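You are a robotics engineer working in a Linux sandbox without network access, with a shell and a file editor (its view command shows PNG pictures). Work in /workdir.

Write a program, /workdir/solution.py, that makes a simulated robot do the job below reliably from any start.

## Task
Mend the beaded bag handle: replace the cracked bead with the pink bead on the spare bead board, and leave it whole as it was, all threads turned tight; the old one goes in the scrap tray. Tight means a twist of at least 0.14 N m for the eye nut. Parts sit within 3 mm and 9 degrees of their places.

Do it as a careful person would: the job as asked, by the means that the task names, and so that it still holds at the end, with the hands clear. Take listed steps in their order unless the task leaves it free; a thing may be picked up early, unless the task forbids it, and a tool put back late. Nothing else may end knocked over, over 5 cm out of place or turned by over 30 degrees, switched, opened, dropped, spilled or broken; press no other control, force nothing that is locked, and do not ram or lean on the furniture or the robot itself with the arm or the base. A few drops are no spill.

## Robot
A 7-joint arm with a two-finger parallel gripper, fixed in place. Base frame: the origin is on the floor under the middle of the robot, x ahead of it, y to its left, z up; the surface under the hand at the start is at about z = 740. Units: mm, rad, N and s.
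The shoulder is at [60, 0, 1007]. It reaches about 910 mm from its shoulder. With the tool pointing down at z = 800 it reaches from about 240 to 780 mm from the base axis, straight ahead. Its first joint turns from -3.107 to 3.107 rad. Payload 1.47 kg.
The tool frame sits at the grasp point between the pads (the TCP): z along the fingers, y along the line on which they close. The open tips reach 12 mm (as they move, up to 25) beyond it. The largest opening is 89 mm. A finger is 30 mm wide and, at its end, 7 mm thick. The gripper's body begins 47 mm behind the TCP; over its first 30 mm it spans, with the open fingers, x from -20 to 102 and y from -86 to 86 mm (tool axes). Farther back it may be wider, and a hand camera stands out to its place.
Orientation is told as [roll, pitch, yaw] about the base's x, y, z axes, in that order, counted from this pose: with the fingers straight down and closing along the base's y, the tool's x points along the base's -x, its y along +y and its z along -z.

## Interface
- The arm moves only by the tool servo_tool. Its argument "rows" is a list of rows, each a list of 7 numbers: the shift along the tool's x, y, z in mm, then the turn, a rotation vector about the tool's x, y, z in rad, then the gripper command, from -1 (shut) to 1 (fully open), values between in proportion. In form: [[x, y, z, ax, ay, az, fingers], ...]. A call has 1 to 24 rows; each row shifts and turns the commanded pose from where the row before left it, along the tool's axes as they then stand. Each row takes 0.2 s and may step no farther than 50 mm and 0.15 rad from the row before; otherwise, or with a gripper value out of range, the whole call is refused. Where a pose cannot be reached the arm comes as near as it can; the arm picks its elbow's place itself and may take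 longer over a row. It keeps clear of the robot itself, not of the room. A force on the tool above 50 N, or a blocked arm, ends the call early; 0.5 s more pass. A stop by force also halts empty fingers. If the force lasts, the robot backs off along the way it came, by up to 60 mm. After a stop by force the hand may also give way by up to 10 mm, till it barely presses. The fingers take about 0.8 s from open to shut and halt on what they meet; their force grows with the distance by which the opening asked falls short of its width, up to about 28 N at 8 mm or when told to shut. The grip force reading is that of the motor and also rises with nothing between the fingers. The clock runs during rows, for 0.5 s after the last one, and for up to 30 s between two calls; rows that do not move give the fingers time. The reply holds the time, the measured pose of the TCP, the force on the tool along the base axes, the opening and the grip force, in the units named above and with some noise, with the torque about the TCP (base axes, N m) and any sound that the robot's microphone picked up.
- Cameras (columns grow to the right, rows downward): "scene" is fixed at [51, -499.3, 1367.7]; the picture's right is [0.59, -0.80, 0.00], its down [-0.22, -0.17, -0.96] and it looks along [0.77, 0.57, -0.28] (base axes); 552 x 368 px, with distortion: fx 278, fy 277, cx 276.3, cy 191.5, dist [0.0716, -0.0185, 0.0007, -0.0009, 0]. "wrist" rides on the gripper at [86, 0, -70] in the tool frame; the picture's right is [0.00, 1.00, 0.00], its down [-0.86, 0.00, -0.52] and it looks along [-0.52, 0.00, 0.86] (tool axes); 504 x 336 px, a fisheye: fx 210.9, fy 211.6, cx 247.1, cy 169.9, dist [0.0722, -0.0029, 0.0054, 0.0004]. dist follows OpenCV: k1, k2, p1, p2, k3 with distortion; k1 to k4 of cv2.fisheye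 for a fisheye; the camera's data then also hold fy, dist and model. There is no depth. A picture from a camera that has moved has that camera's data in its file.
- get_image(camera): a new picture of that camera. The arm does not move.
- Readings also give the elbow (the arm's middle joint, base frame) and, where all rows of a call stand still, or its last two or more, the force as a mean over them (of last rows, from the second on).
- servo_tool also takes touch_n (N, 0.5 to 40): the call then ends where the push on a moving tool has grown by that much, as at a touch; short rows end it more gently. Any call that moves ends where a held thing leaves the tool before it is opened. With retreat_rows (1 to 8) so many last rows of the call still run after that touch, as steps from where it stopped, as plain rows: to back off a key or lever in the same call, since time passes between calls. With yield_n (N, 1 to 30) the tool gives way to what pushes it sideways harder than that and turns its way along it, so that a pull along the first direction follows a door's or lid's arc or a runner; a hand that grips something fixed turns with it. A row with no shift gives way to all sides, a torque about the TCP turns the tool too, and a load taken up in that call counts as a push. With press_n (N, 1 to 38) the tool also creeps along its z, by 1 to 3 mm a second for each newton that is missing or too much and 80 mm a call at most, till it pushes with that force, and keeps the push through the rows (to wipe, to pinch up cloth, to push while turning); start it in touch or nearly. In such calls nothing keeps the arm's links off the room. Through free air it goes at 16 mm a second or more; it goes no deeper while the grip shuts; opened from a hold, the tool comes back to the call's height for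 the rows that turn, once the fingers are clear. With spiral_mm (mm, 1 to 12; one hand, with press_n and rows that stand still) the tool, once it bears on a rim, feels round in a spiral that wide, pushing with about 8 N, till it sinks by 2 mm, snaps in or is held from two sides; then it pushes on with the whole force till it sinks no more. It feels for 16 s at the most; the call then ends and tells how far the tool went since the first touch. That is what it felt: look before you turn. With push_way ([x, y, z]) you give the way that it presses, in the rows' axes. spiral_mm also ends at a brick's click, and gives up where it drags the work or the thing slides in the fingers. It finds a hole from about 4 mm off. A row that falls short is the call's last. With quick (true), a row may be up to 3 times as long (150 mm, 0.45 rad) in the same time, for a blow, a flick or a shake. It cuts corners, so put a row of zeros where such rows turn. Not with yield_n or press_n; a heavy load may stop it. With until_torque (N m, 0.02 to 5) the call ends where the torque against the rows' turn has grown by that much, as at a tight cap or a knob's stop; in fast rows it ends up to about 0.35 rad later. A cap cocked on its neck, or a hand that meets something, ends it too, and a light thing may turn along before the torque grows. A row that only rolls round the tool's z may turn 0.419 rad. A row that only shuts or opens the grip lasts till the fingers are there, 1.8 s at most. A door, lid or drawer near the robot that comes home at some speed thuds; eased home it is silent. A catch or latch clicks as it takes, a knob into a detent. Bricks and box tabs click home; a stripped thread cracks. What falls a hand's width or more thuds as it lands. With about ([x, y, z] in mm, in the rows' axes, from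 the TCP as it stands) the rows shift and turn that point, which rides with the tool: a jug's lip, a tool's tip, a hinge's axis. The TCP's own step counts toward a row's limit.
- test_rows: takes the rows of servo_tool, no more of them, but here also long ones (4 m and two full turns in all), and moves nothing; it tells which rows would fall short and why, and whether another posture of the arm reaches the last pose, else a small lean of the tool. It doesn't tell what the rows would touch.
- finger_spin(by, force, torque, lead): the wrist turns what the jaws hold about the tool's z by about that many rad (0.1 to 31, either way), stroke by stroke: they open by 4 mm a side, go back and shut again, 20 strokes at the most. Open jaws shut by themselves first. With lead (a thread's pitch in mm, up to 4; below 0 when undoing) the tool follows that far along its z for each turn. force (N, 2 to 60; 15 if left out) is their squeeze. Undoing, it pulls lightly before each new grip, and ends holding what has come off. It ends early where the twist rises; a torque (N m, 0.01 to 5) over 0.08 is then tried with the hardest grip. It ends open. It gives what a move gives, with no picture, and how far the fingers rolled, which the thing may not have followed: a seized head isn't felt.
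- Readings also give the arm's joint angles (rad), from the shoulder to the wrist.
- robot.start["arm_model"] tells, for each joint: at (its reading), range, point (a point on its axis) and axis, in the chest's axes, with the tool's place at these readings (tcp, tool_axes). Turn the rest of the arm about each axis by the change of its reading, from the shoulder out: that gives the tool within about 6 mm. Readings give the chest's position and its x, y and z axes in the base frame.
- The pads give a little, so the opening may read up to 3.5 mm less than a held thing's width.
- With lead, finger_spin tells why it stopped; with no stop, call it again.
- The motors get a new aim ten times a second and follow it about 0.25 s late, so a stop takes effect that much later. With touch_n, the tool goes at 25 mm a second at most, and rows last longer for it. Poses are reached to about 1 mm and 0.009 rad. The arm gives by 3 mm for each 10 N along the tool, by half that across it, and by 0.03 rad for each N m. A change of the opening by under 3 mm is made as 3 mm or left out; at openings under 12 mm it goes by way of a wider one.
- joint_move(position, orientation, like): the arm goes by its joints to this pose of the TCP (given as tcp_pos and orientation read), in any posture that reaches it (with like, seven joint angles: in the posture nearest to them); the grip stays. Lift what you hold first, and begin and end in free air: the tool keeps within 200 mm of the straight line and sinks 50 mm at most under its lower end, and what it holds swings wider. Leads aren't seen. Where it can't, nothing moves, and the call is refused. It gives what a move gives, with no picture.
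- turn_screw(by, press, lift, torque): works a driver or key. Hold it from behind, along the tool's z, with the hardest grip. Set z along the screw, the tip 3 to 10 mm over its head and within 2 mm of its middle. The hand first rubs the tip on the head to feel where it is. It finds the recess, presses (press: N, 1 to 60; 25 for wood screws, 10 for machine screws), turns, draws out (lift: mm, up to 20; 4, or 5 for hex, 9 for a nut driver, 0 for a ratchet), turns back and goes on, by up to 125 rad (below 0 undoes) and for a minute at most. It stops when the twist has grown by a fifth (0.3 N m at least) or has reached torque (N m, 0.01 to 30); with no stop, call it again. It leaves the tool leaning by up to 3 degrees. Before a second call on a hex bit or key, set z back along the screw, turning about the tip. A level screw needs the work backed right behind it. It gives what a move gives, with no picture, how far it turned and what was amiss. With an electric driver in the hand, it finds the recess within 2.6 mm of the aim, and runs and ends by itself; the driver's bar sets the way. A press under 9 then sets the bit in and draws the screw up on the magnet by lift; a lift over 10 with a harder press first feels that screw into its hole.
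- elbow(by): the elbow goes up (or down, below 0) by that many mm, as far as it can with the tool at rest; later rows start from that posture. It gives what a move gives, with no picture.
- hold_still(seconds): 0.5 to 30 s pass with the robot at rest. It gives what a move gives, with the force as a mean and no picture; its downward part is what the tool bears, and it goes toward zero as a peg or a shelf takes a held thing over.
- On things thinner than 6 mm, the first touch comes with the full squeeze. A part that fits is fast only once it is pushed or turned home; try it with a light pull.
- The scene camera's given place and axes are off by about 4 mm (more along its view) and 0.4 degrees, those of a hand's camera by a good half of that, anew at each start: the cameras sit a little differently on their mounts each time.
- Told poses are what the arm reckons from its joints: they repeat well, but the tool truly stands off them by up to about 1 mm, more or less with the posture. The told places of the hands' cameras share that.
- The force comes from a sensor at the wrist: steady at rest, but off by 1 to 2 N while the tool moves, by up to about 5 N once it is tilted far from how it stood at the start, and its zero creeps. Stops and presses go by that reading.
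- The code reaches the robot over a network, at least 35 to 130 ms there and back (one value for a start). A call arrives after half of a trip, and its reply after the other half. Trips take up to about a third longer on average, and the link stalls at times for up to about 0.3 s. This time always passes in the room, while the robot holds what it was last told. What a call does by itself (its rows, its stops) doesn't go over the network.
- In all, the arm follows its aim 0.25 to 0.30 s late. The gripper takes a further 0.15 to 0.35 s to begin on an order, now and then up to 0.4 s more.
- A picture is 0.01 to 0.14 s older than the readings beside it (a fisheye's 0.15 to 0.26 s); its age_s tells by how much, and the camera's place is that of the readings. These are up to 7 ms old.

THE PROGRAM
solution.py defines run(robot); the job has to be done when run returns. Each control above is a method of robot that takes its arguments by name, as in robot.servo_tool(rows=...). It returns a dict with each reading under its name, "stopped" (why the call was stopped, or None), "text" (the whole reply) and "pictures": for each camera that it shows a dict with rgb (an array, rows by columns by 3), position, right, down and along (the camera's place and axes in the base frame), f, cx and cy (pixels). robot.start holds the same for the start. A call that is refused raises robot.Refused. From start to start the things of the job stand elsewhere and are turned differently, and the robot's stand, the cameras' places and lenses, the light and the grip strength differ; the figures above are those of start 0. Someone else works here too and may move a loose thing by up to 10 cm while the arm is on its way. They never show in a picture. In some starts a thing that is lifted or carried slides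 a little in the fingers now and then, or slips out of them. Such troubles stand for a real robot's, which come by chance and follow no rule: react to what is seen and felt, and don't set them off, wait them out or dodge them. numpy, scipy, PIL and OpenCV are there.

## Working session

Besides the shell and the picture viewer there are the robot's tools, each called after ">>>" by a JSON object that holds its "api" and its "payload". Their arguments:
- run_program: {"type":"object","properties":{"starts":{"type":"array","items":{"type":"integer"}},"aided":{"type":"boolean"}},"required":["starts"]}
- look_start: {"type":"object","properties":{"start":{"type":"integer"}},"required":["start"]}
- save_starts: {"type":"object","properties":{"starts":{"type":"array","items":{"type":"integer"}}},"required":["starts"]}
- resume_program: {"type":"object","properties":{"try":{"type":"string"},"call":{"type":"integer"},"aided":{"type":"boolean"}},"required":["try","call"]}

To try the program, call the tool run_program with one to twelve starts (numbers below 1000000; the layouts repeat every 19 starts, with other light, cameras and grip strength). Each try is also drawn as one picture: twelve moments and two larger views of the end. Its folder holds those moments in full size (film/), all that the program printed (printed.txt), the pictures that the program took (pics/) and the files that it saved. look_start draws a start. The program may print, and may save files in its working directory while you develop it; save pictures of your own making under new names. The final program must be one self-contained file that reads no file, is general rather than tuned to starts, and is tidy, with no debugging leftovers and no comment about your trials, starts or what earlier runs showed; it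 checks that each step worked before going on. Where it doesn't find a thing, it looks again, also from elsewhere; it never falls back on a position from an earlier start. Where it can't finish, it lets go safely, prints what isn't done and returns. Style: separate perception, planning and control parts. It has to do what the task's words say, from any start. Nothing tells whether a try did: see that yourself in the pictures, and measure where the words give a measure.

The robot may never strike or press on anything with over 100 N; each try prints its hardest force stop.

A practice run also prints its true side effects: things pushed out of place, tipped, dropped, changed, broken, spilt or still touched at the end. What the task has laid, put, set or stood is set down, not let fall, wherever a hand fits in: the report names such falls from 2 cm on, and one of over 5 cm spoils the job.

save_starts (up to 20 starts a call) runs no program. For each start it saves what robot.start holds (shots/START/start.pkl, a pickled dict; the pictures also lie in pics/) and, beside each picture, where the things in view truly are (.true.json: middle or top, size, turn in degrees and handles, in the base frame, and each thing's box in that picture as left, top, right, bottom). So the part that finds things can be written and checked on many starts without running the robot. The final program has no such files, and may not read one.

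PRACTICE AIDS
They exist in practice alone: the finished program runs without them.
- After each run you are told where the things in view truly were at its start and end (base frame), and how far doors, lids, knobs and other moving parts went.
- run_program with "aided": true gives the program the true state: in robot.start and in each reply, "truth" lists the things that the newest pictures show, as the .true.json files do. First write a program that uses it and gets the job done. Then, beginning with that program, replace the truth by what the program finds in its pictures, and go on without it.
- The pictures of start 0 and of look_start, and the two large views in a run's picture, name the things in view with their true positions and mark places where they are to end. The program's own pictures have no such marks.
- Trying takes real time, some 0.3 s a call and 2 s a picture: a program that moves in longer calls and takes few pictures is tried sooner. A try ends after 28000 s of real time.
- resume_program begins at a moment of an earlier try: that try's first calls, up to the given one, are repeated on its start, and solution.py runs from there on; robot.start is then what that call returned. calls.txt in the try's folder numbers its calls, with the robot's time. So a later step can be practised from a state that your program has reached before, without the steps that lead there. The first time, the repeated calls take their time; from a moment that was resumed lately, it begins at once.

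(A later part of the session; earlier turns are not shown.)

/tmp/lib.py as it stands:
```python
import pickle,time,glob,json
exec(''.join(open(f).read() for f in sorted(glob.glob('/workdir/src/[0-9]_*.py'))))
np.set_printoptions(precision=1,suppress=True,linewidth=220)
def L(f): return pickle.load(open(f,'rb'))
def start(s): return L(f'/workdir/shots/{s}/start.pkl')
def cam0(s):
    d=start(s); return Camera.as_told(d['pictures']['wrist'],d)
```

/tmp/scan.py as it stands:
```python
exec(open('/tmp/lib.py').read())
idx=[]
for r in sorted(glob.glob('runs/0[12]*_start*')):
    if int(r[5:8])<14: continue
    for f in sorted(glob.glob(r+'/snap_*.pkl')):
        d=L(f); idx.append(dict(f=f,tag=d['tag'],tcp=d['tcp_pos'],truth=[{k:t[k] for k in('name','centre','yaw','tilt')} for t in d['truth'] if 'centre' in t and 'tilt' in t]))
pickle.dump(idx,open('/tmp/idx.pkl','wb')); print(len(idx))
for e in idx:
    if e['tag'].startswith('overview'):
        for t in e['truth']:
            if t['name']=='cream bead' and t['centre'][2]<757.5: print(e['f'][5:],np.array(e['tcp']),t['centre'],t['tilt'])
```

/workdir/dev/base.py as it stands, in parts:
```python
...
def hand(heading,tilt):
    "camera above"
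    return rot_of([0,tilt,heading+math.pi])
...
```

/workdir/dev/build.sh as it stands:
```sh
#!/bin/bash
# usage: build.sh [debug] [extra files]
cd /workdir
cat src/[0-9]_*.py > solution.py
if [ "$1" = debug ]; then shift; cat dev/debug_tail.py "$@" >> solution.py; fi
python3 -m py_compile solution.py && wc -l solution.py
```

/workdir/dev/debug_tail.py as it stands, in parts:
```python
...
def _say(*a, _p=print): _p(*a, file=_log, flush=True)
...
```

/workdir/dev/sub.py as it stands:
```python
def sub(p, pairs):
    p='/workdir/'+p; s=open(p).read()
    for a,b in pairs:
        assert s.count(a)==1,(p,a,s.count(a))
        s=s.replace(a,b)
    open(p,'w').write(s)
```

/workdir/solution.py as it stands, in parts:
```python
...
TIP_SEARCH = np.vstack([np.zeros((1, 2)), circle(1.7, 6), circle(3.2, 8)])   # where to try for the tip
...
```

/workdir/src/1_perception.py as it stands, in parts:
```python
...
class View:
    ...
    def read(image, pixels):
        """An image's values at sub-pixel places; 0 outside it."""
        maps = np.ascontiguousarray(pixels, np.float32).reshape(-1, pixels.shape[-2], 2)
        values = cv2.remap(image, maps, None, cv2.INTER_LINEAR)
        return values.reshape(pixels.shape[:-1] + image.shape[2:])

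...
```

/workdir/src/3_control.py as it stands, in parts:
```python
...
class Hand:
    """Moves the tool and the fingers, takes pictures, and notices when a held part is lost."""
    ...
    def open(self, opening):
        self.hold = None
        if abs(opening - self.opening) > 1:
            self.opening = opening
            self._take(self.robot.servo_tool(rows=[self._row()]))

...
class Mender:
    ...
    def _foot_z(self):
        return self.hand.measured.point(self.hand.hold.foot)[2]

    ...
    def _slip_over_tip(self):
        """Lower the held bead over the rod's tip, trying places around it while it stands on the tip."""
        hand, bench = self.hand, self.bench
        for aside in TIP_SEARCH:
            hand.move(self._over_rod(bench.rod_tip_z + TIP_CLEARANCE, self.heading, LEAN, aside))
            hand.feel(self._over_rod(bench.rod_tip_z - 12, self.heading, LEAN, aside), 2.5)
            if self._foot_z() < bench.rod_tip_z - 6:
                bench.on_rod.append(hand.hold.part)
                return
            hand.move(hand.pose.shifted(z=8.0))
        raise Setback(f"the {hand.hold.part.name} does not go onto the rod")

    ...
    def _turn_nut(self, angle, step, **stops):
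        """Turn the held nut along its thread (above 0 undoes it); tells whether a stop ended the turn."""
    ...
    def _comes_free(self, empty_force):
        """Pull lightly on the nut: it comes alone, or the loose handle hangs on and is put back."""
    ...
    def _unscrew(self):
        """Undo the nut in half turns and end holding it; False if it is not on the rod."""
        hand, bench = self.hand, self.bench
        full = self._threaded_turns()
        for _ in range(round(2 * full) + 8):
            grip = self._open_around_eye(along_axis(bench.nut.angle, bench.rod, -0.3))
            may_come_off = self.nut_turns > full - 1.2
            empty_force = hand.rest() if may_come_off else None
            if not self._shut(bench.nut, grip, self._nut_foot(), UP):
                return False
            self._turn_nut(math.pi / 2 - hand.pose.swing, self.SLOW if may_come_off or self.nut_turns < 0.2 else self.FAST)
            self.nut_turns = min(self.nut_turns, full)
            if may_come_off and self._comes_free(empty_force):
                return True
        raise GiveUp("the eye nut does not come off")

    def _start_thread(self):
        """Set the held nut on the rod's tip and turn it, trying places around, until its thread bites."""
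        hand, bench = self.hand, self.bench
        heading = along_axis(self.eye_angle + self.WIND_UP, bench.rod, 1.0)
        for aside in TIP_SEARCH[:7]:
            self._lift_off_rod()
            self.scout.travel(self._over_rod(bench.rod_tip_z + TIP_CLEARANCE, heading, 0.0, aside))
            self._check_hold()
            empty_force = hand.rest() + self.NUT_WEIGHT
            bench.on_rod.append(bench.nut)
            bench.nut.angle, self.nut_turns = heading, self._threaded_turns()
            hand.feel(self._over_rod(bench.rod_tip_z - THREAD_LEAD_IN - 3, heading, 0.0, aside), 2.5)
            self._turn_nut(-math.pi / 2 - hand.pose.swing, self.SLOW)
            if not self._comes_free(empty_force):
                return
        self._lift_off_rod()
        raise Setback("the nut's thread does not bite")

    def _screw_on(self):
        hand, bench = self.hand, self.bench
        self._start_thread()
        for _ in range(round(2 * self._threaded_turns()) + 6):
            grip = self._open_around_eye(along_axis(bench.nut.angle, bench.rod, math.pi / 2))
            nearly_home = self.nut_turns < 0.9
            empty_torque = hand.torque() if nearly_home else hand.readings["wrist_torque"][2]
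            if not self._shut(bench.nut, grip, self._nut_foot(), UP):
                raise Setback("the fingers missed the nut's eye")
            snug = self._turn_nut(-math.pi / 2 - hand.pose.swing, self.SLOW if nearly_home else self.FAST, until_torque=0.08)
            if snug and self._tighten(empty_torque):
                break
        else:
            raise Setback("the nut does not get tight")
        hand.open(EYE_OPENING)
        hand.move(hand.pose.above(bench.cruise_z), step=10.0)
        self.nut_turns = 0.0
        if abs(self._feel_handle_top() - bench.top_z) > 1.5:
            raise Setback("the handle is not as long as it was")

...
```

```bash
cd /workdir && grep -v "fit_any\|raised" runs/027_start310/log.txt | tail -75 | cut -c1-190; grep "fit_rod_tip" runs/027_start310/log.txt | cut -c1-100
```

```text
  fit_body pink bead [ 0.3 -0. ] 2.36
  shut_on True 26.8 of 27.0
LOOK 30 _thread/_check_hold/_look2 t=551.2 tcp=[643.4, 202.6, 975.6] q=[ 0.5  0.3 -0.   1.9 -1.1  0.8  1.7]
   held truth pink bead [-0.8  1.4  1.1] {'tilt': 0, 'yaw': -89.0}
  fit_body pink bead [-0.2  0.3] 2.65
  _slip_over_tip in at 914.8
  feel True off [0.  0.2 7.8] F [-0.2, -0.5, 1.7]
  _carry === pink bead _thread t=563.7
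LOOK 31 _inspect/look_from/_look2 t=570.3 tcp=[644.1, 369.6, 820.8] q=[ 0.7  0.7 -0.   1.7 -1.4  0.5  1.9]
  recognise teal bead [650.9 369. ] floor 743 upright -16 | truth teal bead err [ 0.9 -1. ] z 754.0 yaw -77.0 tilt 0
  pick swing -0.61 tilt 0.82 ready True width 22.0 open 34 z 776 upright
LOOK 32 _pick/_centre_on/_look2 t=576.5 tcp=[643.2, 369.8, 775.9] q=[ 0.7  0.8 -0.1  1.6 -1.5  0.5  2. ]
  fit_body teal bead [-0.2  0.3] 2.34
  shut_on True 20.8 of 22.0
LOOK 33 _thread/_check_hold/_look2 t=584.2 tcp=[644.2, 203.1, 973.9] q=[ 0.5  0.3 -0.   1.9 -1.   0.8  1.7]
   held truth teal bead [0.2 0.5 0.4] {'tilt': 0, 'yaw': -101.0}
  fit_body teal bead [ 0.7 -0.5] 2.22
  _slip_over_tip in at 914.6
  feel True off [-0.1  0.3  7.7] F [-0.3, -0.1, 1.3]
  _carry === teal bead _thread t=595.4
LOOK 34 _inspect/look_from/_look2 t=602.2 tcp=[523.4, 164.8, 815.7] q=[ 0.5  0.2  0.   2.4 -1.5  0.7  2.4]
  find_eye_angle 151
  recognise eye nut [531.4 160.6] floor 739 upright 151 | truth eye nut err [ 0.4 -1.4] z 758.0 yaw 151.0 tilt 0
  pick swing -0.80 tilt 0.00 ready True width 6.0 open 34 z 784 upright
LOOK 35 _pick/_centre_on/_look2 t=612.5 tcp=[531.0, 160.6, 784.2] q=[ 0.5  0.4 -0.2  2.1  0.1  0.6  0.8]
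  fit_body eye nut [-0.8  0. ] 1.47
LOOK 36 _start_thread/_check_hold/_look2 t=624.1 tcp=[651.2, 198.6, 986.1] q=[ 0.2  0.6  0.1  1.2 -0.1  1.4 -1.7]
   held truth eye nut [ 0.9 -0.9  0.6] {'tilt': 0, 'yaw': -61.0}
  fit_body eye nut [ 0.  -0.3] 1.38
  rest -0.37
  feel True off [ 0.5 -0.1  6.6] F [0.0, 0.0, 0.6]
  rest -0.41
  rest -0.29
  rest -0.25
  _comes_free True empty 0.13 turns 5.47
LOOK 37 _start_thread/_check_hold/_look2 t=649.9 tcp=[651.9, 198.8, 986.1] q=[ 0.3  0.6  0.1  1.2 -0.   1.4 -1.7]
   held truth eye nut [ 0.2 -0.1  0.6] {'tilt': 0, 'yaw': -61.0}
  fit_body eye nut [ 0.2 -0.3] 1.46
  rest -0.32
  feel True off [-0.2  0.2  6.6] F [-0.1, 0.2, 0.8]
  rest -0.41
  rest -0.79
  rest -0.85
  _comes_free True empty 0.18 turns 5.47
LOOK 38 _start_thread/_check_hold/_look2 t=675.4 tcp=[651.8, 200.0, 986.2] q=[ 0.3  0.6  0.1  1.2 -0.   1.4 -1.7]
   held truth eye nut [ 0.3 -0.3  0.5] {'tilt': 0, 'yaw': -61.0}
  fit_body eye nut [ 0.  -0.3] 1.51
  rest -0.18
  feel True off [ 0.7 -0.5  6.6] F [-0.3, 0.4, 0.9]
  rest -0.42
  rest -0.59
  rest -0.75
  _comes_free True empty 0.32 turns 5.47
LOOK 39 _start_thread/_check_hold/_look2 t=701.2 tcp=[649.3, 199.6, 985.7] q=[ 0.3  0.5  0.1  1.3 -0.   1.4 -1.7]
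   held truth eye nut [0.8 0.1 1. ] {'tilt': 0, 'yaw': -61.0}
  fit_body eye nut [ 0.2 -0.3] 1.49
  rest -0.43
  feel True off [-0.2 -0.1  2.4] F [-0.5, 0.0, 1.0]
  rest -2.03
  _comes_free False empty 0.07 turns 5.47
  torque 0.0 heading 107
  _take STOP stopped in row 16: the torque grew by the amount asked; the commanded pose is now the measured one 
  torque -0.06 heading -60
  torque 0.08 heading -69
  torque 0.11 heading -78
  torque 0.16 heading -86
  torque 0.2 heading -92
  torque 0.22 heading -95
  feel True off [-0.1  0.2  8.1] F [0.0, 0.1, 0.3]
  _feel_handle_top 952.56
  _carry === eye nut _screw_on t=834.1
LOOK 40 _inspect/look_from/_look2 t=846.3 tcp=[767.0, -26.8, 821.2] q=[ 0.4  0.8 -0.5  1.7 -1.   0.3  1.7]
  recognise cracked bead [773.  -31.7] floor 743 upright -48 | truth cracked bead err [-0.  -1.7] z 756.0 yaw -112.0 tilt 0
LOOK 41 overview/look_from/_look2 t=852.4 tcp=[702.2, -0.8, 1049.0] q=[ 0.1  0.4 -0.   1.4 -0.1  1.2  0.6]
LOOK 42 stand_clear/look_from/_look2 t=858.2 tcp=[394.6, 149.2, 1050.3] q=[ 0.3 -0.6  0.2  2.4 -0.1  1.1  0.6]
  fit_rod_tip [651. 199.] 1.71 | truth teal bead err [ 1. -1.] z 789.0 yaw -89.0 tilt 0
  fit_rod_tip [650.5 199. ] 1.43 | truth teal bead err [ 0.5 -1. ] z 789.0 yaw -89.0 tilt 0
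  fit_rod_tip [650.7 198.8] 1.50 | truth teal bead err [ 0.7 -1.2] z 789.0 yaw -89.0 tilt 0
  fit_rod_tip [650.1 198.8] 0.97 | truth teal bead err [ 0.1 -1.2] z 789.0 yaw -89.0 tilt 0
  fit_rod_tip [649.4 198.4] 1.12 | truth teal bead err [-0.6 -1.6] z 789.0 yaw -89.0 tilt 0
  fit_rod_tip [651.  198.8] 1.28 | truth teal bead err [ 1.  -1.2] z 789.0 yaw -90.0 tilt 0
```

```bash
cd /workdir && grep -v "fit_any\|raised" runs/027_start315/log.txt | grep -n -A45 -B8 "STOP.*thud\|slipped" | cut -c1-190 | head -90; grep -c . runs/027_start315/log.txt; grep -n "shut_on False\|raised" runs/027_start315/log.txt | cut -c1-150
```

```text
226
93:  _take raised Setback('the spacer bead slipped out of the fingers')
94:  move raised Setback('the spacer bead slipped out of the fingers')
95:  _carry raised Setback('the spacer bead slipped out of the fingers')
105:  shut_on False 19.9 of 18.0
106:  _carry raised Setback('the fingers missed the spacer bead')
```

```bash
cd /workdir && cat > /tmp/th.py <<'EOF'
import glob,re
for f in sorted(glob.glob('runs/0[12]*/log.txt')):
    L=open(f).read().split('\n'); out=[]
    for i,l in enumerate(L):
        if l.startswith('LOOK') and '_start_thread' in l:
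            blk=[]
            for m in L[i+1:i+14]:
                blk.append(m)
                if '_comes_free' in m: break
            t=' '.join(blk)
            off=re.search(r'feel True off \[\s*(\S+)\s+(\S+)\s+(\S+?)\s*\]',t); res=re.search(r'_comes_free (\w+) empty (\S+)',t)
            rests=re.findall(r'rest (\S+)',t)
            if res: out.append(f"{off.group(3) if off else 'none'}:{'BITE' if res.group(1)=='False' else 'free'}({float(res.group(2))-min(map(float,rests[1:])):.1f})")
    if out: print(f[5:-8],*out)
EOF
python3 /tmp/th.py; sed -n 86,125p runs/027_start315/log.txt | cut -c1-170
```

```text
019_start196 2.9:BITE(2.5)
019_start204 2.8:BITE(2.4)
019_start215 2.6:BITE(2.4)
019_start223 2.6:BITE(2.5)
020_start229 7.:free(0.7) 6.7:free(0.8) 8.8:free(0.4) 4.7:BITE(2.2)
020_start231 2.8:BITE(2.6)
020_start233 2.7:BITE(2.1)
020_start238 2.9:BITE(2.0)
020_start242 2.7:BITE(1.8)
027_start304 2.9:BITE(2.4)
027_start305 2.9:BITE(2.2)
027_start306 2.5:BITE(1.9)
027_start307 2.5:BITE(2.2)
027_start308 2.6:BITE(2.3)
027_start309 2.5:BITE(2.0)
027_start310 6.6:free(0.5) 6.6:free(1.0) 6.6:free(1.1) 2.4:BITE(2.1)
027_start311 2.6:BITE(2.2)
027_start312 2.8:BITE(2.2)
027_start313 2.8:BITE(2.5)
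027_start314 2.7:BITE(2.3)
027_start315 2.7:BITE(2.2)
  find_eye_angle 103
  fit_any_stance eye nut lying [597.  530.2] 1.17
  recognise spacer bead [599.4 530.2] floor 744 upright -4 | truth spacer bead err [-0.6  0.2] z 748.0 yaw -72.0 tilt 0
  pick swing -0.81 tilt 0.82 ready True width 18.0 open 30 z 773 upright
LOOK 20 _pick/_centre_on/_look2 t=419.0 tcp=[591.5, 530.7, 774.8] q=[ 0.8  1.   0.2  1.2 -1.3  0.8  1.9]
  fit_body spacer bead [ 0.  -0.1] 2.73
  shut_on True 17.2 of 18.0
  _take raised Setback('the spacer bead slipped out of the fingers')
  move raised Setback('the spacer bead slipped out of the fingers')
  _carry raised Setback('the spacer bead slipped out of the fingers')
LOOK 21 overview/look_from/_look2 t=431.3 tcp=[502.5, 489.5, 1049.6] q=[ 0.5  0.6  0.6  1.2 -0.5  1.3  0.8]
LOOK 22 _inspect/look_from/_look2 t=439.7 tcp=[598.3, 585.2, 818.5] q=[ 0.9  1.1  0.2  0.9 -1.1  0.9  1.6]
  fit_any_stance spacer bead upright [601.6 587.3] 3.08
  find_eye_angle 35
  fit_any_stance eye nut lying [600.9 589.6] 1.36
  recognise spacer bead [601.6 587.3] floor 744 upright -4 | truth spacer bead err [-0.4  1.3] z 748.0 yaw -34.0 tilt 180
  pick swing -0.81 tilt 0.82 ready True width 18.0 open 30 z 773 upright
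LOOK 23 _pick/_centre_on/_look2 t=445.5 tcp=[593.9, 587.4, 773.6] q=[ 0.9  1.2  0.2  0.9 -1.2  0.9  1.7]
  fit_body spacer bead [ 0.2 -0.5] 2.92
  shut_on False 19.9 of 18.0
  _carry raised Setback('the fingers missed the spacer bead')
LOOK 24 _inspect/look_from/_look2 t=459.8 tcp=[593.4, 587.0, 819.1] q=[ 0.9  1.1  0.2  0.9 -1.2  0.9  1.6]
  fit_any_stance spacer bead upright [601.7 585.8] 3.05
  find_eye_angle 61
  fit_any_stance eye nut lying [599.2 586.3] 1.39
  recognise spacer bead [601.7 585.8] floor 744 upright -4 | truth spacer bead err [-0.3 -0.2] z 748.0 yaw -36.0 tilt 180
  pick swing 0.76 tilt 0.82 ready False width 18.0 open 30 z 773 upright
  drag spacer bead swing -0.30 tilt 0.82 from [601.7 585.8] to [609.5 556.8]
  feel True off [ 0.4 -0.2  3.5] F [-0.5, 0.1, 1.6]
LOOK 25 _inspect/look_from/_look2 t=491.1 tcp=[600.8, 558.0, 818.3] q=[ 0.8  1.1  0.2  1.1 -1.2  0.9  1.7]
  fit_any_stance spacer bead upright [603.6 573.4] 2.95
  find_eye_angle 83
  fit_any_stance eye nut lying [604.5 577.2] 1.21
  recognise spacer bead [603.6 573.4] floor 744 upright -4 | truth spacer bead err [0.6 0.4] z 748.0 yaw -25.0 tilt 180
  raise_elbow [ 0.4  0.8  0.4  1.1  0.5  0.8 -1.2] off [ 0.7 -0.4  0.1]
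LOOK 26 _inspect/look_from/_look2 t=503.3 tcp=[603.4, 565.6, 818.5] q=[ 0.4  1.1  0.5  1.2  0.5  0.5 -1.4]
  fit_any_stance spacer bead upright [602.7 574. ] 2.90
  find_eye_angle 99
  fit_any_stance eye nut lying [601.  576.9] 1.10
  recognise spacer bead [602.7 574. ] floor 744 upright -4 | truth spacer bead err [-0.3  1. ] z 748.0 yaw -25.0 tilt 180
```

```bash
cd /workdir && python3 /tmp/scan.py >/dev/null; cat > /tmp/mv.py <<'EOF'
import pickle,collections,numpy as np
idx=pickle.load(open('/tmp/idx.pkl','rb'))
R=collections.defaultdict(lambda:collections.defaultdict(list))
for e in idx:
    for t in e['truth']: R[e['f'].split('/')[1]][t['name']].append(t['centre'][:2]+[t['yaw']])
print(len(R), sorted({n for r in R.values() for n in r}))
for r,d in R.items():
    for n in d:
        if 'bead' in n and 'tray' not in n and 'board' not in n and n not in('red bead','blue bead') or n=='eye nut': continue
        a=np.array(d[n]); 
        if np.ptp(a[:,:2],axis=0).max()>3: print(r,n,a[0],a[-1])
EOF
python3 /tmp/mv.py
```

```text
61 ['bead tray', 'blue bead', 'cracked bead', 'cream bead', 'eye nut', 'frame handbag', 'handle rod', 'leaflet', 'pink bead', 'red bead', 'scrap tray', 'spacer bead', 'spare bead board', 'teal bead']
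024_start252 bead tray [590. 390. -90.] [596. 392. -88.]
024_start252 leaflet [882. 175. -85.] [889. 176. -84.]
024_start259 leaflet [825. 262. -87.] [830. 262. -86.]
026_start290 leaflet [882. 175. -85.] [887. 174. -87.]
```

```bash
cd /workdir && python3 - <<'EOF'
exec(open('dev/sub.py').read())
sub('src/3_control.py',[
('''        """Set the held nut on the rod's tip and turn it, trying places around, until its thread bites."""''',
 '''        """Lower the held nut over the rod's tip, trying places around it, and turn it until its thread bites."""'''),
('''        for aside in TIP_SEARCH[:7]:
''','''        for aside in TIP_SEARCH:
'''),
('''            self._turn_nut(-math.pi / 2 - hand.pose.swing, self.SLOW)
            if not self._comes_free(empty_force):
                return
''','''            if self._foot_z() < bench.rod_tip_z - 1.5:
                self._turn_nut(-math.pi / 2 - hand.pose.swing, self.SLOW)
                if not self._comes_free(empty_force):
                    return
'''),
('''            self._turn_nut(math.pi / 2 - hand.pose.swing, self.SLOW if may_come_off or self.nut_turns < 0.2 else self.FAST)
''','''            step = self.SLOW if may_come_off or self.nut_turns < 0.2 else self.FAST
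            self._turn_nut(math.pi / 2 - hand.pose.swing, step)
'''),
('''            snug = self._turn_nut(-math.pi / 2 - hand.pose.swing, self.SLOW if nearly_home else self.FAST, until_torque=0.08)
''','''            step = self.SLOW if nearly_home else self.FAST
            snug = self._turn_nut(-math.pi / 2 - hand.pose.swing, step, until_torque=0.08)
'''),
])
EOF
dev/build.sh; awk 'length>120{print FILENAME": "FNR}' src/*.py; python3 -m pyflakes solution.py 2>&1 | head; python3 - <<'EOF'
import re,ast
s=open('/workdir/solution.py').read(); t=ast.parse(s)
names=set()
for n in ast.walk(t):
    if isinstance(n,(ast.FunctionDef,ast.ClassDef)): names.add(n.name)
    elif isinstance(n,ast.Name) and isinstance(n.ctx,ast.Store): names.add(n.id)
    elif isinstance(n,ast.Attribute) and isinstance(n.ctx,ast.Store): names.add(n.attr)
    elif isinstance(n,ast.arg): names.add(n.arg)
print([n for n in names if len(re.findall(r'\b'+re.escape(n)+r'\b',s))<2])
EOF
```

```text
1873 solution.py
python3.13: No module named pyflakes
[]
```

>>> {"api": "run_program", "payload": {"starts": [316,317,318,319,320,321,322,323,324,325,326,327]}}

```text
start 316: the program ran to its end; ended at 798 s after 456 calls; force stops 0; side effects: none; picture: runs/028_start316/film.png
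truly, at the start (base frame, mm): teal bead middle [550.0, 100.0, 789.0], turned -90.0 degrees; pink bead middle [491.0, -10.0, 752.0], turned -42.0 degrees; cream bead middle [550.0, 100.0, 848.0], turned -90.0 degrees; pink bead middle [550.0, 100.0, 885.0], turned -90.0 degrees; teal bead middle [550.0, 100.0, 907.0], turned -90.0 degrees; eye nut middle [550.0, 100.0, 935.0], turned -90.0 degrees; cracked bead middle [550.0, 100.0, 811.0], turned -90.0 degrees; scrap tray top [670.0, -130.0, 744.0], turned -90.0 degrees; red bead middle [560.0, -70.0, 764.0], turned -90.0 degrees; blue bead middle [560.0, -190.0, 762.0], turned -90.0 degrees; spare bead board middle [560.0, -130.0, 751.0], turned -90.0 degrees; scrap tray middle [670.0, -130.0, 752.0], turned -90.0 degrees
truly, at the end (base frame, mm): teal bead middle [550.0, 100.0, 789.0], turned -91.0 degrees; pink bead middle [551.0, 100.0, 811.0], turned -32.0 degrees; cream bead middle [550.0, 100.0, 848.0], turned -90.0 degrees; pink bead middle [550.0, 100.0, 885.0], turned -43.0 degrees; teal bead middle [550.0, 100.0, 907.0], turned -102.0 degrees; eye nut middle [550.0, 100.0, 935.0], turned -89.0 degrees; cracked bead middle [672.0, -131.0, 756.0], turned -31.0 degrees; scrap tray top [670.0, -130.0, 744.0], turned -90.0 degrees; red bead middle [560.0, -70.0, 764.0], turned -90.0 degrees; spare bead board middle [560.0, -130.0, 751.0], turned -90.0 degrees; bead tray middle [590.0, 340.0, 746.0], turned -90.0 degrees; blue bead middle [560.0, -190.0, 762.0], turned -90.0 degrees
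the eye nut is tight at 0.22 N m
the handle is mended

start 317: the program ran to its end; ended at 783 s after 449 calls; force stops 0; side effects: none; picture: runs/028_start317/film.png
truly, at the start (base frame, mm): teal bead middle [600.0, 300.0, 789.0], turned -90.0 degrees; pink bead middle [612.0, 195.0, 752.0], turned -44.0 degrees; cream bead middle [600.0, 300.0, 848.0], turned -90.0 degrees; pink bead middle [600.0, 300.0, 885.0], turned -90.0 degrees; teal bead middle [600.0, 300.0, 907.0], turned -90.0 degrees; eye nut middle [600.0, 300.0, 935.0], turned -90.0 degrees; cracked bead middle [600.0, 300.0, 811.0], turned -90.0 degrees; scrap tray top [508.0, 266.0, 744.0], turned -75.0 degrees; blue bead middle [610.0, 10.0, 762.0], turned -90.0 degrees; red bead middle [610.0, 130.0, 764.0], turned -90.0 degrees; spare bead board middle [610.0, 70.0, 751.0], turned -90.0 degrees
truly, at the end (base frame, mm): teal bead middle [600.0, 300.0, 789.0], turned -91.0 degrees; pink bead middle [600.0, 300.0, 811.0], turned -37.0 degrees; cream bead middle [600.0, 300.0, 848.0], turned -92.0 degrees; pink bead middle [600.0, 300.0, 885.0], turned -93.0 degrees; teal bead middle [600.0, 300.0, 907.0], turned -93.0 degrees; eye nut middle [600.0, 300.0, 935.0], turned -95.0 degrees; cracked bead middle [510.0, 267.0, 756.0], turned -88.0 degrees; scrap tray top [508.0, 266.0, 744.0], turned -75.0 degrees; scrap tray middle [508.0, 266.0, 752.0], turned -75.0 degrees; red bead middle [610.0, 130.0, 764.0], turned -90.0 degrees; spare bead board middle [610.0, 70.0, 751.0], turned -90.0 degrees; blue bead middle [610.0, 10.0, 762.0], turned -90.0 degrees
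the eye nut is tight at 0.22 N m
the handle is mended

start 318: the program ran to its end; ended at 919 s after 531 calls; force stops 0; side effects: none; picture: runs/028_start318/film.png
truly, at the start (base frame, mm): teal bead middle [566.0, -424.0, 789.0], turned -135.0 degrees; pink bead middle [403.0, -504.0, 752.0], turned 151.0 degrees; cream bead middle [566.0, -424.0, 848.0], turned -135.0 degrees; pink bead middle [566.0, -424.0, 885.0], turned -135.0 degrees; teal bead middle [566.0, -424.0, 907.0], turned -135.0 degrees; eye nut middle [566.0, -424.0, 935.0], turned -135.0 degrees; cracked bead middle [566.0, -424.0, 811.0], turned -135.0 degrees; scrap tray top [508.0, -637.0, 744.0], turned 61.0 degrees
truly, at the end (base frame, mm): teal bead middle [565.0, -424.0, 789.0], turned -136.0 degrees; pink bead middle [566.0, -424.0, 811.0], turned 165.0 degrees; cream bead middle [566.0, -424.0, 848.0], turned -148.0 degrees; spacer bead middle [566.0, -424.0, 868.0], turned -136.0 degrees; pink bead middle [565.0, -425.0, 885.0], turned -136.0 degrees; teal bead middle [566.0, -424.0, 907.0], turned -149.0 degrees; eye nut middle [566.0, -424.0, 935.0], turned 46.0 degrees; cracked bead middle [508.0, -636.0, 756.0], turned -46.0 degrees; scrap tray top [508.0, -637.0, 744.0], turned 61.0 degrees; red bead middle [452.0, -552.0, 764.0], turned -135.0 degrees
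setback: the eye nut slipped out of the fingers
setback: the eye nut is not between the fingers
the eye nut is tight at 0.21 N m
the handle is mended

start 319: the program ran to its end; ended at 789 s after 457 calls; force stops 0; side effects: none; picture: runs/028_start319/film.png
truly, at the start (base frame, mm): teal bead middle [600.0, 150.0, 789.0], turned -90.0 degrees; pink bead middle [518.0, 31.0, 752.0], turned -11.0 degrees; cream bead middle [600.0, 150.0, 848.0], turned -90.0 degrees; pink bead middle [600.0, 150.0, 885.0], turned -90.0 degrees; teal bead middle [600.0, 150.0, 907.0], turned -90.0 degrees; eye nut middle [600.0, 150.0, 935.0], turned -90.0 degrees; cracked bead middle [600.0, 150.0, 811.0], turned -90.0 degrees; scrap tray top [704.0, -81.0, 744.0], turned -71.0 degrees; red bead middle [610.0, -20.0, 764.0], turned -90.0 degrees
truly, at the end (base frame, mm): teal bead middle [600.0, 150.0, 789.0], turned -91.0 degrees; pink bead middle [600.0, 151.0, 811.0], turned -1.0 degrees; cream bead middle [600.0, 151.0, 848.0], turned -94.0 degrees; pink bead middle [600.0, 151.0, 885.0], turned -103.0 degrees; teal bead middle [600.0, 151.0, 907.0], turned -103.0 degrees; eye nut middle [600.0, 150.0, 935.0], turned -96.0 degrees; cracked bead middle [707.0, -81.0, 756.0], turned -19.0 degrees; scrap tray top [704.0, -81.0, 744.0], turned -71.0 degrees; red bead middle [610.0, -20.0, 764.0], turned -90.0 degrees; spare bead board middle [610.0, -80.0, 751.0], turned -90.0 degrees; blue bead middle [610.0, -140.0, 762.0], turned -90.0 degrees
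the eye nut is tight at 0.23 N m
the handle is mended

start 320: the program ran to its end; ended at 804 s after 475 calls; force stops 0; side effects: none; picture: runs/028_start320/film.png
truly, at the start (base frame, mm): teal bead middle [600.0, 200.0, 789.0], turned -90.0 degrees; pink bead middle [590.0, 104.0, 753.0], turned -57.0 degrees; cream bead middle [600.0, 200.0, 848.0], turned -90.0 degrees; pink bead middle [600.0, 200.0, 885.0], turned -90.0 degrees; teal bead middle [600.0, 200.0, 907.0], turned -90.0 degrees; eye nut middle [600.0, 200.0, 935.0], turned -90.0 degrees; cracked bead middle [600.0, 200.0, 811.0], turned -90.0 degrees; scrap tray top [720.0, -30.0, 744.0], turned -90.0 degrees; blue bead middle [593.0, 11.0, 762.0], turned -51.0 degrees; spare bead board middle [555.0, 58.0, 751.0], turned -51.0 degrees
truly, at the end (base frame, mm): teal bead middle [600.0, 200.0, 789.0], turned -91.0 degrees; pink bead middle [600.0, 200.0, 811.0], turned -151.0 degrees; cream bead middle [600.0, 200.0, 848.0], turned -94.0 degrees; pink bead middle [600.0, 200.0, 885.0], turned -90.0 degrees; teal bead middle [600.0, 200.0, 907.0], turned -91.0 degrees; eye nut middle [600.0, 200.0, 935.0], turned -91.0 degrees; cracked bead middle [722.0, -29.0, 756.0], turned -114.0 degrees; scrap tray top [720.0, -30.0, 744.0], turned -90.0 degrees; red bead middle [518.0, 105.0, 764.0], turned -51.0 degrees; spare bead board middle [555.0, 58.0, 751.0], turned -51.0 degrees; blue bead middle [593.0, 11.0, 762.0], turned -51.0 degrees
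the eye nut is tight at 0.23 N m
the handle is mended

start 321: the program ran to its end; ended at 766 s after 448 calls; force stops 0; side effects: none; picture: runs/028_start321/film.png
truly, at the start (base frame, mm): teal bead middle [550.0, 150.0, 789.0], turned -90.0 degrees; pink bead middle [474.0, 88.0, 752.0], turned -34.0 degrees; cream bead middle [550.0, 150.0, 848.0], turned -90.0 degrees; pink bead middle [550.0, 150.0, 885.0], turned -90.0 degrees; teal bead middle [550.0, 150.0, 907.0], turned -90.0 degrees; eye nut middle [550.0, 150.0, 935.0], turned -90.0 degrees; cracked bead middle [550.0, 150.0, 811.0], turned -90.0 degrees; scrap tray top [649.0, 52.0, 744.0], turned -81.0 degrees; red bead middle [560.0, -20.0, 764.0], turned -90.0 degrees; blue bead middle [560.0, -140.0, 762.0], turned -90.0 degrees; spare bead board middle [560.0, -80.0, 751.0], turned -90.0 degrees; scrap tray middle [649.0, 52.0, 752.0], turned -81.0 degrees
truly, at the end (base frame, mm): pink bead middle [550.0, 150.0, 811.0], turned -31.0 degrees; cream bead middle [550.0, 150.0, 848.0], turned -91.0 degrees; pink bead middle [550.0, 150.0, 885.0], turned -103.0 degrees; teal bead middle [550.0, 150.0, 907.0], turned -91.0 degrees; eye nut middle [550.0, 150.0, 935.0], turned -92.0 degrees; cracked bead middle [651.0, 50.0, 756.0], turned -17.0 degrees; scrap tray top [649.0, 52.0, 744.0], turned -81.0 degrees; red bead middle [560.0, -20.0, 764.0], turned -90.0 degrees; scrap tray middle [649.0, 52.0, 752.0], turned -81.0 degrees; spare bead board middle [560.0, -80.0, 751.0], turned -90.0 degrees; blue bead middle [560.0, -140.0, 762.0], turned -90.0 degrees; bead tray middle [590.0, 390.0, 746.0], turned -90.0 degrees
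the eye nut is tight at 0.22 N m
the handle is mended

start 322: the program ran to its end; ended at 771 s after 460 calls; force stops 0; side effects: none; picture: runs/028_start322/film.png
truly, at the start (base frame, mm): teal bead middle [550.0, 250.0, 789.0], turned -90.0 degrees; pink bead middle [651.0, 183.0, 752.0], turned -77.0 degrees; cream bead middle [550.0, 250.0, 848.0], turned -90.0 degrees; pink bead middle [550.0, 250.0, 885.0], turned -90.0 degrees; teal bead middle [550.0, 250.0, 907.0], turned -90.0 degrees; eye nut middle [550.0, 250.0, 935.0], turned -90.0 degrees; cracked bead middle [550.0, 250.0, 811.0], turned -90.0 degrees; scrap tray top [455.0, 95.0, 744.0], turned 86.0 degrees
truly, at the end (base frame, mm): teal bead middle [550.0, 250.0, 789.0], turned -91.0 degrees; pink bead middle [550.0, 250.0, 811.0], turned -163.0 degrees; cream bead middle [550.0, 250.0, 848.0], turned -92.0 degrees; pink bead middle [550.0, 250.0, 885.0], turned -80.0 degrees; teal bead middle [550.0, 250.0, 907.0], turned -92.0 degrees; eye nut middle [550.0, 250.0, 935.0], turned -88.0 degrees; cracked bead middle [458.0, 94.0, 756.0], turned -91.0 degrees; scrap tray top [455.0, 95.0, 744.0], turned 86.0 degrees; scrap tray middle [455.0, 95.0, 752.0], turned 86.0 degrees; red bead middle [560.0, 80.0, 764.0], turned -90.0 degrees; spare bead board middle [560.0, 20.0, 751.0], turned -90.0 degrees; blue bead middle [560.0, -40.0, 762.0], turned -90.0 degrees
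the eye nut is tight at 0.21 N m
the handle is mended

start 323: the program ran to its end; ended at 961 s after 539 calls; force stops 0; side effects: none; picture: runs/028_start323/film.png
truly, at the start (base frame, mm): teal bead middle [650.0, 250.0, 789.0], turned -90.0 degrees; pink bead middle [742.0, 227.0, 752.0], turned 34.0 degrees; cream bead middle [650.0, 250.0, 848.0], turned -90.0 degrees; pink bead middle [650.0, 250.0, 885.0], turned -90.0 degrees; teal bead middle [650.0, 250.0, 907.0], turned -90.0 degrees; eye nut middle [650.0, 250.0, 935.0], turned -90.0 degrees; cracked bead middle [650.0, 250.0, 811.0], turned -90.0 degrees; scrap tray top [758.0, 93.0, 744.0], turned -176.0 degrees; blue bead middle [660.0, -40.0, 762.0], turned -90.0 degrees
truly, at the end (base frame, mm): teal bead middle [650.0, 250.0, 789.0], turned -90.0 degrees; pink bead middle [650.0, 251.0, 811.0], turned 36.0 degrees; cream bead middle [650.0, 250.0, 848.0], turned -92.0 degrees; spacer bead middle [650.0, 250.0, 868.0], turned -92.0 degrees; pink bead middle [650.0, 250.0, 885.0], turned -90.0 degrees; teal bead middle [650.0, 250.0, 907.0], turned -90.0 degrees; eye nut middle [650.0, 250.0, 935.0], turned -92.0 degrees; cracked bead middle [760.0, 93.0, 756.0], turned 10.0 degrees; scrap tray top [758.0, 93.0, 744.0], turned -176.0 degrees; red bead middle [660.0, 80.0, 764.0], turned -90.0 degrees; spare bead board middle [660.0, 20.0, 751.0], turned -90.0 degrees
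setback: the spare bead slipped out of the fingers
setback: the arm fell short of a pose
setback: the arm fell short of a pose
setback: the spare bead slipped out of the fingers
the eye nut is tight at 0.21 N m
the handle is mended

start 324: the program ran to its end; ended at 775 s after 460 calls; force stops 0; side effects: none; picture: runs/028_start324/film.png
truly, at the start (base frame, mm): teal bead middle [600.0, 200.0, 789.0], turned -90.0 degrees; pink bead middle [559.0, 129.0, 752.0], turned -136.0 degrees; cream bead middle [600.0, 200.0, 848.0], turned -90.0 degrees; pink bead middle [600.0, 200.0, 885.0], turned -90.0 degrees; teal bead middle [600.0, 200.0, 907.0], turned -90.0 degrees; eye nut middle [600.0, 200.0, 935.0], turned -90.0 degrees; cracked bead middle [600.0, 200.0, 811.0], turned -90.0 degrees; scrap tray top [708.0, 59.0, 744.0], turned 98.0 degrees
truly, at the end (base frame, mm): teal bead middle [600.0, 200.0, 789.0], turned -91.0 degrees; pink bead middle [600.0, 201.0, 811.0], turned 137.0 degrees; cream bead middle [600.0, 201.0, 848.0], turned -91.0 degrees; pink bead middle [600.0, 201.0, 885.0], turned -92.0 degrees; teal bead middle [600.0, 201.0, 907.0], turned -92.0 degrees; eye nut middle [600.0, 200.0, 935.0], turned -95.0 degrees; cracked bead middle [710.0, 60.0, 756.0], turned -92.0 degrees; scrap tray top [708.0, 59.0, 744.0], turned 98.0 degrees; red bead middle [610.0, 30.0, 764.0], turned -90.0 degrees; spare bead board middle [610.0, -30.0, 751.0], turned -90.0 degrees; blue bead middle [610.0, -90.0, 762.0], turned -90.0 degrees
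the eye nut is tight at 0.22 N m
the handle is mended

start 325: the program ran to its end; ended at 763 s after 456 calls; force stops 0; side effects: none; picture: runs/028_start325/film.png
truly, at the start (base frame, mm): teal bead middle [650.0, 200.0, 789.0], turned -90.0 degrees; pink bead middle [616.0, 144.0, 752.0], turned -106.0 degrees; cream bead middle [650.0, 200.0, 848.0], turned -90.0 degrees; pink bead middle [650.0, 200.0, 885.0], turned -90.0 degrees; teal bead middle [650.0, 200.0, 907.0], turned -90.0 degrees; eye nut middle [650.0, 200.0, 935.0], turned -90.0 degrees; cracked bead middle [650.0, 200.0, 811.0], turned -90.0 degrees; scrap tray top [561.0, 7.0, 744.0], turned 13.0 degrees; blue bead middle [660.0, -90.0, 762.0], turned -90.0 degrees; scrap tray middle [561.0, 7.0, 752.0], turned 13.0 degrees; spare bead board middle [660.0, -30.0, 751.0], turned -90.0 degrees; red bead middle [660.0, 30.0, 764.0], turned -90.0 degrees
truly, at the end (base frame, mm): teal bead middle [650.0, 200.0, 789.0], turned -91.0 degrees; pink bead middle [650.0, 201.0, 811.0], turned 164.0 degrees; cream bead middle [650.0, 200.0, 848.0], turned -91.0 degrees; spacer bead middle [650.0, 201.0, 868.0], turned -102.0 degrees; pink bead middle [650.0, 200.0, 885.0], turned -91.0 degrees; teal bead middle [650.0, 200.0, 907.0], turned -103.0 degrees; eye nut middle [650.0, 200.0, 935.0], turned -94.0 degrees; cracked bead middle [563.0, 8.0, 756.0], turned -132.0 degrees; scrap tray top [561.0, 7.0, 744.0], turned 13.0 degrees; scrap tray middle [561.0, 7.0, 752.0], turned 13.0 degrees; red bead middle [660.0, 30.0, 764.0], turned -90.0 degrees; spare bead board middle [660.0, -30.0, 751.0], turned -90.0 degrees
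the eye nut is tight at 0.24 N m
the handle is mended

start 326: the program ran to its end; ended at 807 s after 457 calls; force stops 0; side effects: none; picture: runs/028_start326/film.png
truly, at the start (base frame, mm): pink bead middle [676.0, 36.0, 752.0], turned 110.0 degrees; cream bead middle [600.0, 250.0, 848.0], turned -90.0 degrees; pink bead middle [600.0, 250.0, 885.0], turned -90.0 degrees; teal bead middle [600.0, 250.0, 907.0], turned -90.0 degrees; eye nut middle [600.0, 250.0, 935.0], turned -90.0 degrees; cracked bead middle [600.0, 250.0, 811.0], turned -90.0 degrees; scrap tray top [705.0, 142.0, 744.0], turned 104.0 degrees
truly, at the end (base frame, mm): teal bead middle [600.0, 250.0, 789.0], turned -90.0 degrees; pink bead middle [600.0, 250.0, 811.0], turned 12.0 degrees; cream bead middle [600.0, 250.0, 848.0], turned -90.0 degrees; pink bead middle [600.0, 251.0, 885.0], turned -91.0 degrees; teal bead middle [600.0, 251.0, 907.0], turned -91.0 degrees; eye nut middle [600.0, 250.0, 935.0], turned -93.0 degrees; cracked bead middle [707.0, 141.0, 756.0], turned -10.0 degrees; scrap tray top [705.0, 142.0, 744.0], turned 104.0 degrees; red bead middle [610.0, 80.0, 764.0], turned -90.0 degrees; spare bead board middle [610.0, 20.0, 751.0], turned -90.0 degrees; blue bead middle [610.0, -40.0, 762.0], turned -90.0 degrees; scrap tray middle [705.0, 142.0, 752.0], turned 104.0 degrees
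the eye nut is tight at 0.21 N m
the handle is mended

start 327: the program ran to its end; ended at 885 s after 507 calls; force stops 0; side effects: none; picture: runs/028_start327/film.png
truly, at the start (base frame, mm): teal bead middle [600.0, 250.0, 789.0], turned -90.0 degrees; pink bead middle [547.0, 252.0, 752.0], turned -139.0 degrees; cream bead middle [600.0, 250.0, 848.0], turned -90.0 degrees; pink bead middle [600.0, 250.0, 885.0], turned -90.0 degrees; teal bead middle [600.0, 250.0, 907.0], turned -90.0 degrees; eye nut middle [600.0, 250.0, 935.0], turned -90.0 degrees; cracked bead middle [600.0, 250.0, 811.0], turned -90.0 degrees; scrap tray top [720.0, 20.0, 744.0], turned -90.0 degrees; blue bead middle [610.0, -40.0, 762.0], turned -90.0 degrees; red bead middle [610.0, 80.0, 764.0], turned -90.0 degrees; spare bead board middle [610.0, 20.0, 751.0], turned -90.0 degrees
truly, at the end (base frame, mm): teal bead middle [600.0, 250.0, 789.0], turned -92.0 degrees; pink bead middle [600.0, 250.0, 811.0], turned -142.0 degrees; cream bead middle [600.0, 250.0, 848.0], turned -97.0 degrees; pink bead middle [600.0, 251.0, 885.0], turned -93.0 degrees; teal bead middle [600.0, 251.0, 907.0], turned -93.0 degrees; eye nut middle [600.0, 250.0, 935.0], turned -90.0 degrees; cracked bead middle [722.0, 21.0, 756.0], turned -111.0 degrees; scrap tray top [720.0, 20.0, 744.0], turned -90.0 degrees; red bead middle [610.0, 80.0, 764.0], turned -90.0 degrees; spare bead board middle [610.0, 20.0, 751.0], turned -90.0 degrees; blue bead middle [610.0, -40.0, 762.0], turned -90.0 degrees
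setback: the eye nut slipped out of the fingers
the eye nut is tight at 0.22 N m
the handle is mended
```

```bash
cd /workdir; cp solution.py dev/solution_028.py; ls runs/028_start323 runs/028_start323/pics | head -20; cat runs/028_start323/printed.txt; sed -n 1,3p runs/028_start323/calls.txt | cut -c1-300; awk 'NR>205 && NR<290' runs/028_start323/calls.txt | cut -c1-200
```

```text
runs/028_start323:
calls.txt
film
film.png
pics
printed.txt
solution.py

runs/028_start323/pics:
000_scene.json
000_scene.png
000_wrist.json
000_wrist.png
004_wrist.json
004_wrist.png
008_wrist.json
008_wrist.png
013_wrist.json
013_wrist.png
017_wrist.json
setback: the spare bead slipped out of the fingers
setback: the arm fell short of a pose
setback: the arm fell short of a pose
setback: the spare bead slipped out of the fingers
the eye nut is tight at 0.21 N m
the handle is mended
1 4.5 s joint_move
2 5.6 s hold_still
3 5.8 s get_image
206 396.1 s servo_tool
207 397.5 s servo_tool
208 399.5 s servo_tool
209 400.6 s hold_still
210 400.8 s get_image
211 402.3 s servo_tool
212 403.7 s servo_tool
213 409.1 s servo_tool
214 410.8 s servo_tool
215 411.9 s hold_still
216 412.0 s get_image
217 413.3 s servo_tool
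218 414.4 s hold_still
219 414.5 s get_image
220 415.8 s servo_tool
221 417.0 s servo_tool
222 419.5 s servo_tool
223 420.6 s hold_still
224 420.7 s get_image
225 422.2 s servo_tool
226 423.9 s servo_tool
227 426.1 s servo_tool
228 427.6 s servo_tool
229 428.5 s servo_tool
230 429.3 s servo_tool
231 430.8 s servo_tool
232 435.3 s servo_tool
233 436.4 s hold_still
234 436.5 s get_image
235 437.5 s servo_tool
236 438.9 s servo_tool
237 443.4 s servo_tool
238 445.2 s servo_tool
239 446.4 s hold_still
240 446.5 s get_image
241 452.1 s servo_tool
242 456.8 s servo_tool
243 458.6 s servo_tool
244 460.6 s servo_tool
245 463.1 s servo_tool
246 464.4 s servo_tool
247 466.0 s servo_tool
248 468.4 s servo_tool
249 469.6 s servo_tool
250 473.7 s servo_tool
251 475.5 s servo_tool
252 477.8 s servo_tool
253 480.0 s servo_tool
254 481.4 s servo_tool
255 482.9 s servo_tool
256 484.8 s servo_tool
257 486.1 s servo_tool
258 487.3 s servo_tool
259 489.1 s servo_tool
260 490.2 s hold_still
261 490.3 s get_image
262 492.6 s servo_tool
263 494.2 s servo_tool
264 495.5 s servo_tool
265 498.0 s servo_tool
266 499.1 s hold_still
267 499.2 s get_image
268 500.7 s servo_tool
269 502.5 s servo_tool
270 503.9 s servo_tool
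271 505.6 s servo_tool
272 506.5 s servo_tool
273 508.1 s servo_tool
274 510.0 s servo_tool
275 511.1 s hold_still
276 511.3 s get_image
277 512.2 s servo_tool
278 513.7 s servo_tool
279 515.8 s servo_tool
280 517.4 s servo_tool
281 518.5 s hold_still
282 518.6 s get_image
283 524.3 s servo_tool
284 525.4 s servo_tool
285 527.1 s servo_tool
286 528.3 s servo_tool
287 530.8 s servo_tool
288 532.0 s servo_tool
289 533.7 s servo_tool
```

View /workdir/runs/028_start323/film.png

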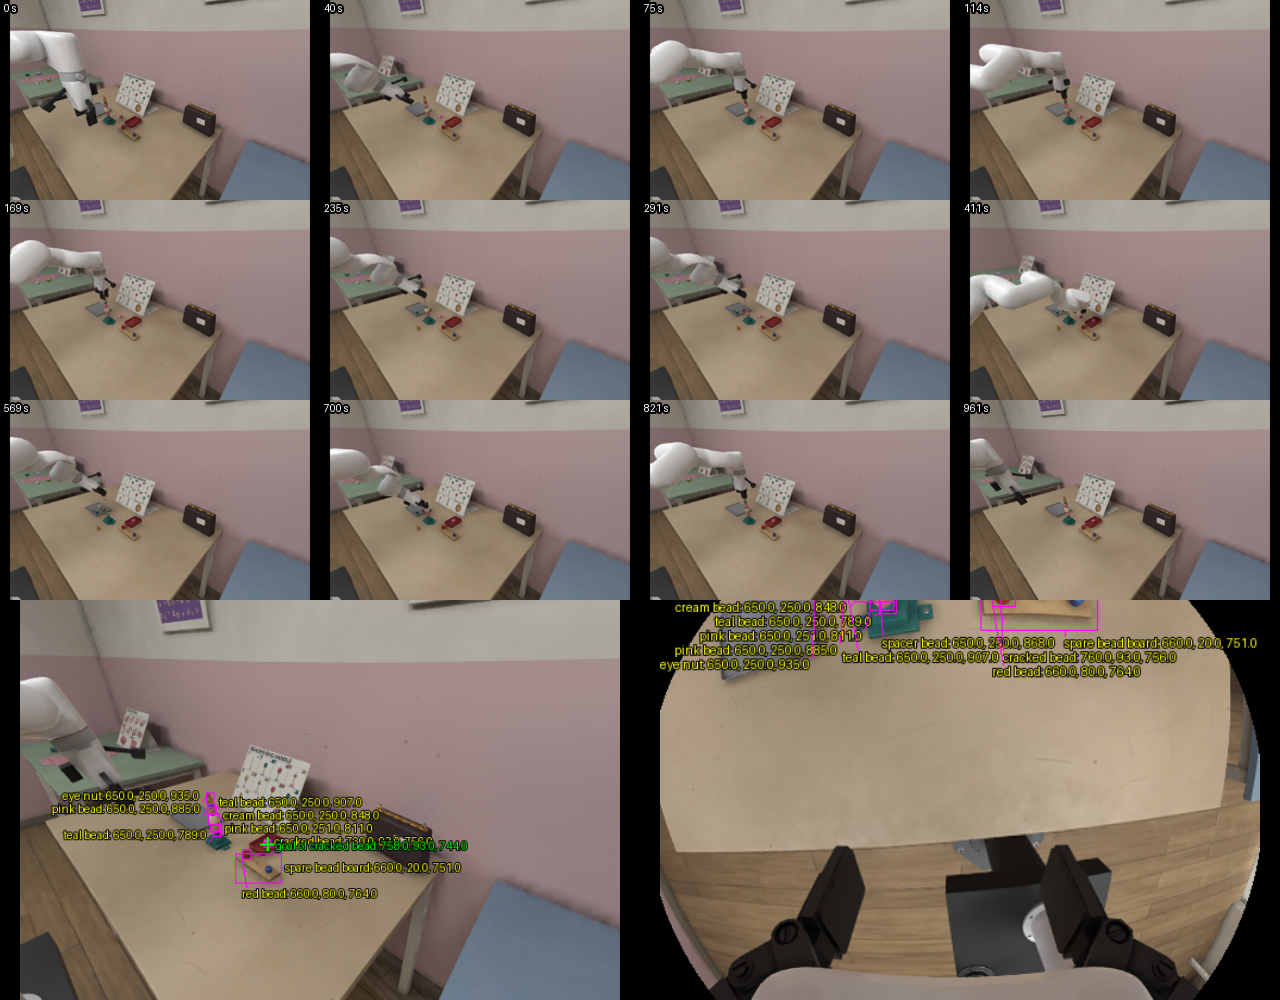

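```bash
cd /workdir && python3 - <<'EOF'
s=open('dev/debug_tail.py').read()
if 'SHORT' not in s:
    s+='''_f0 = Hand._follow
def _f1(self, poses, **k):
    try: return _f0(self, poses, **k)
    except Blocked:
        m, t = self.measured, self.trail[-1]
        _say(f"  SHORT from {self.trail[0].tcp} sw {self.trail[0].swing:.2f} ti {self.trail[0].tilt:.2f} to {t.tcp} sw {t.swing:.2f} ti {t.tilt:.2f} at {m.tcp} sw {m.swing:.2f} ti {m.tilt:.2f} q {self.angles} :: {self.readings['text'][:300]!r}")
        raise
Hand._follow = _f1
'''
    open('dev/debug_tail.py','w').write(s)
EOF
dev/build.sh debug
```

```text
1946 solution.py
```

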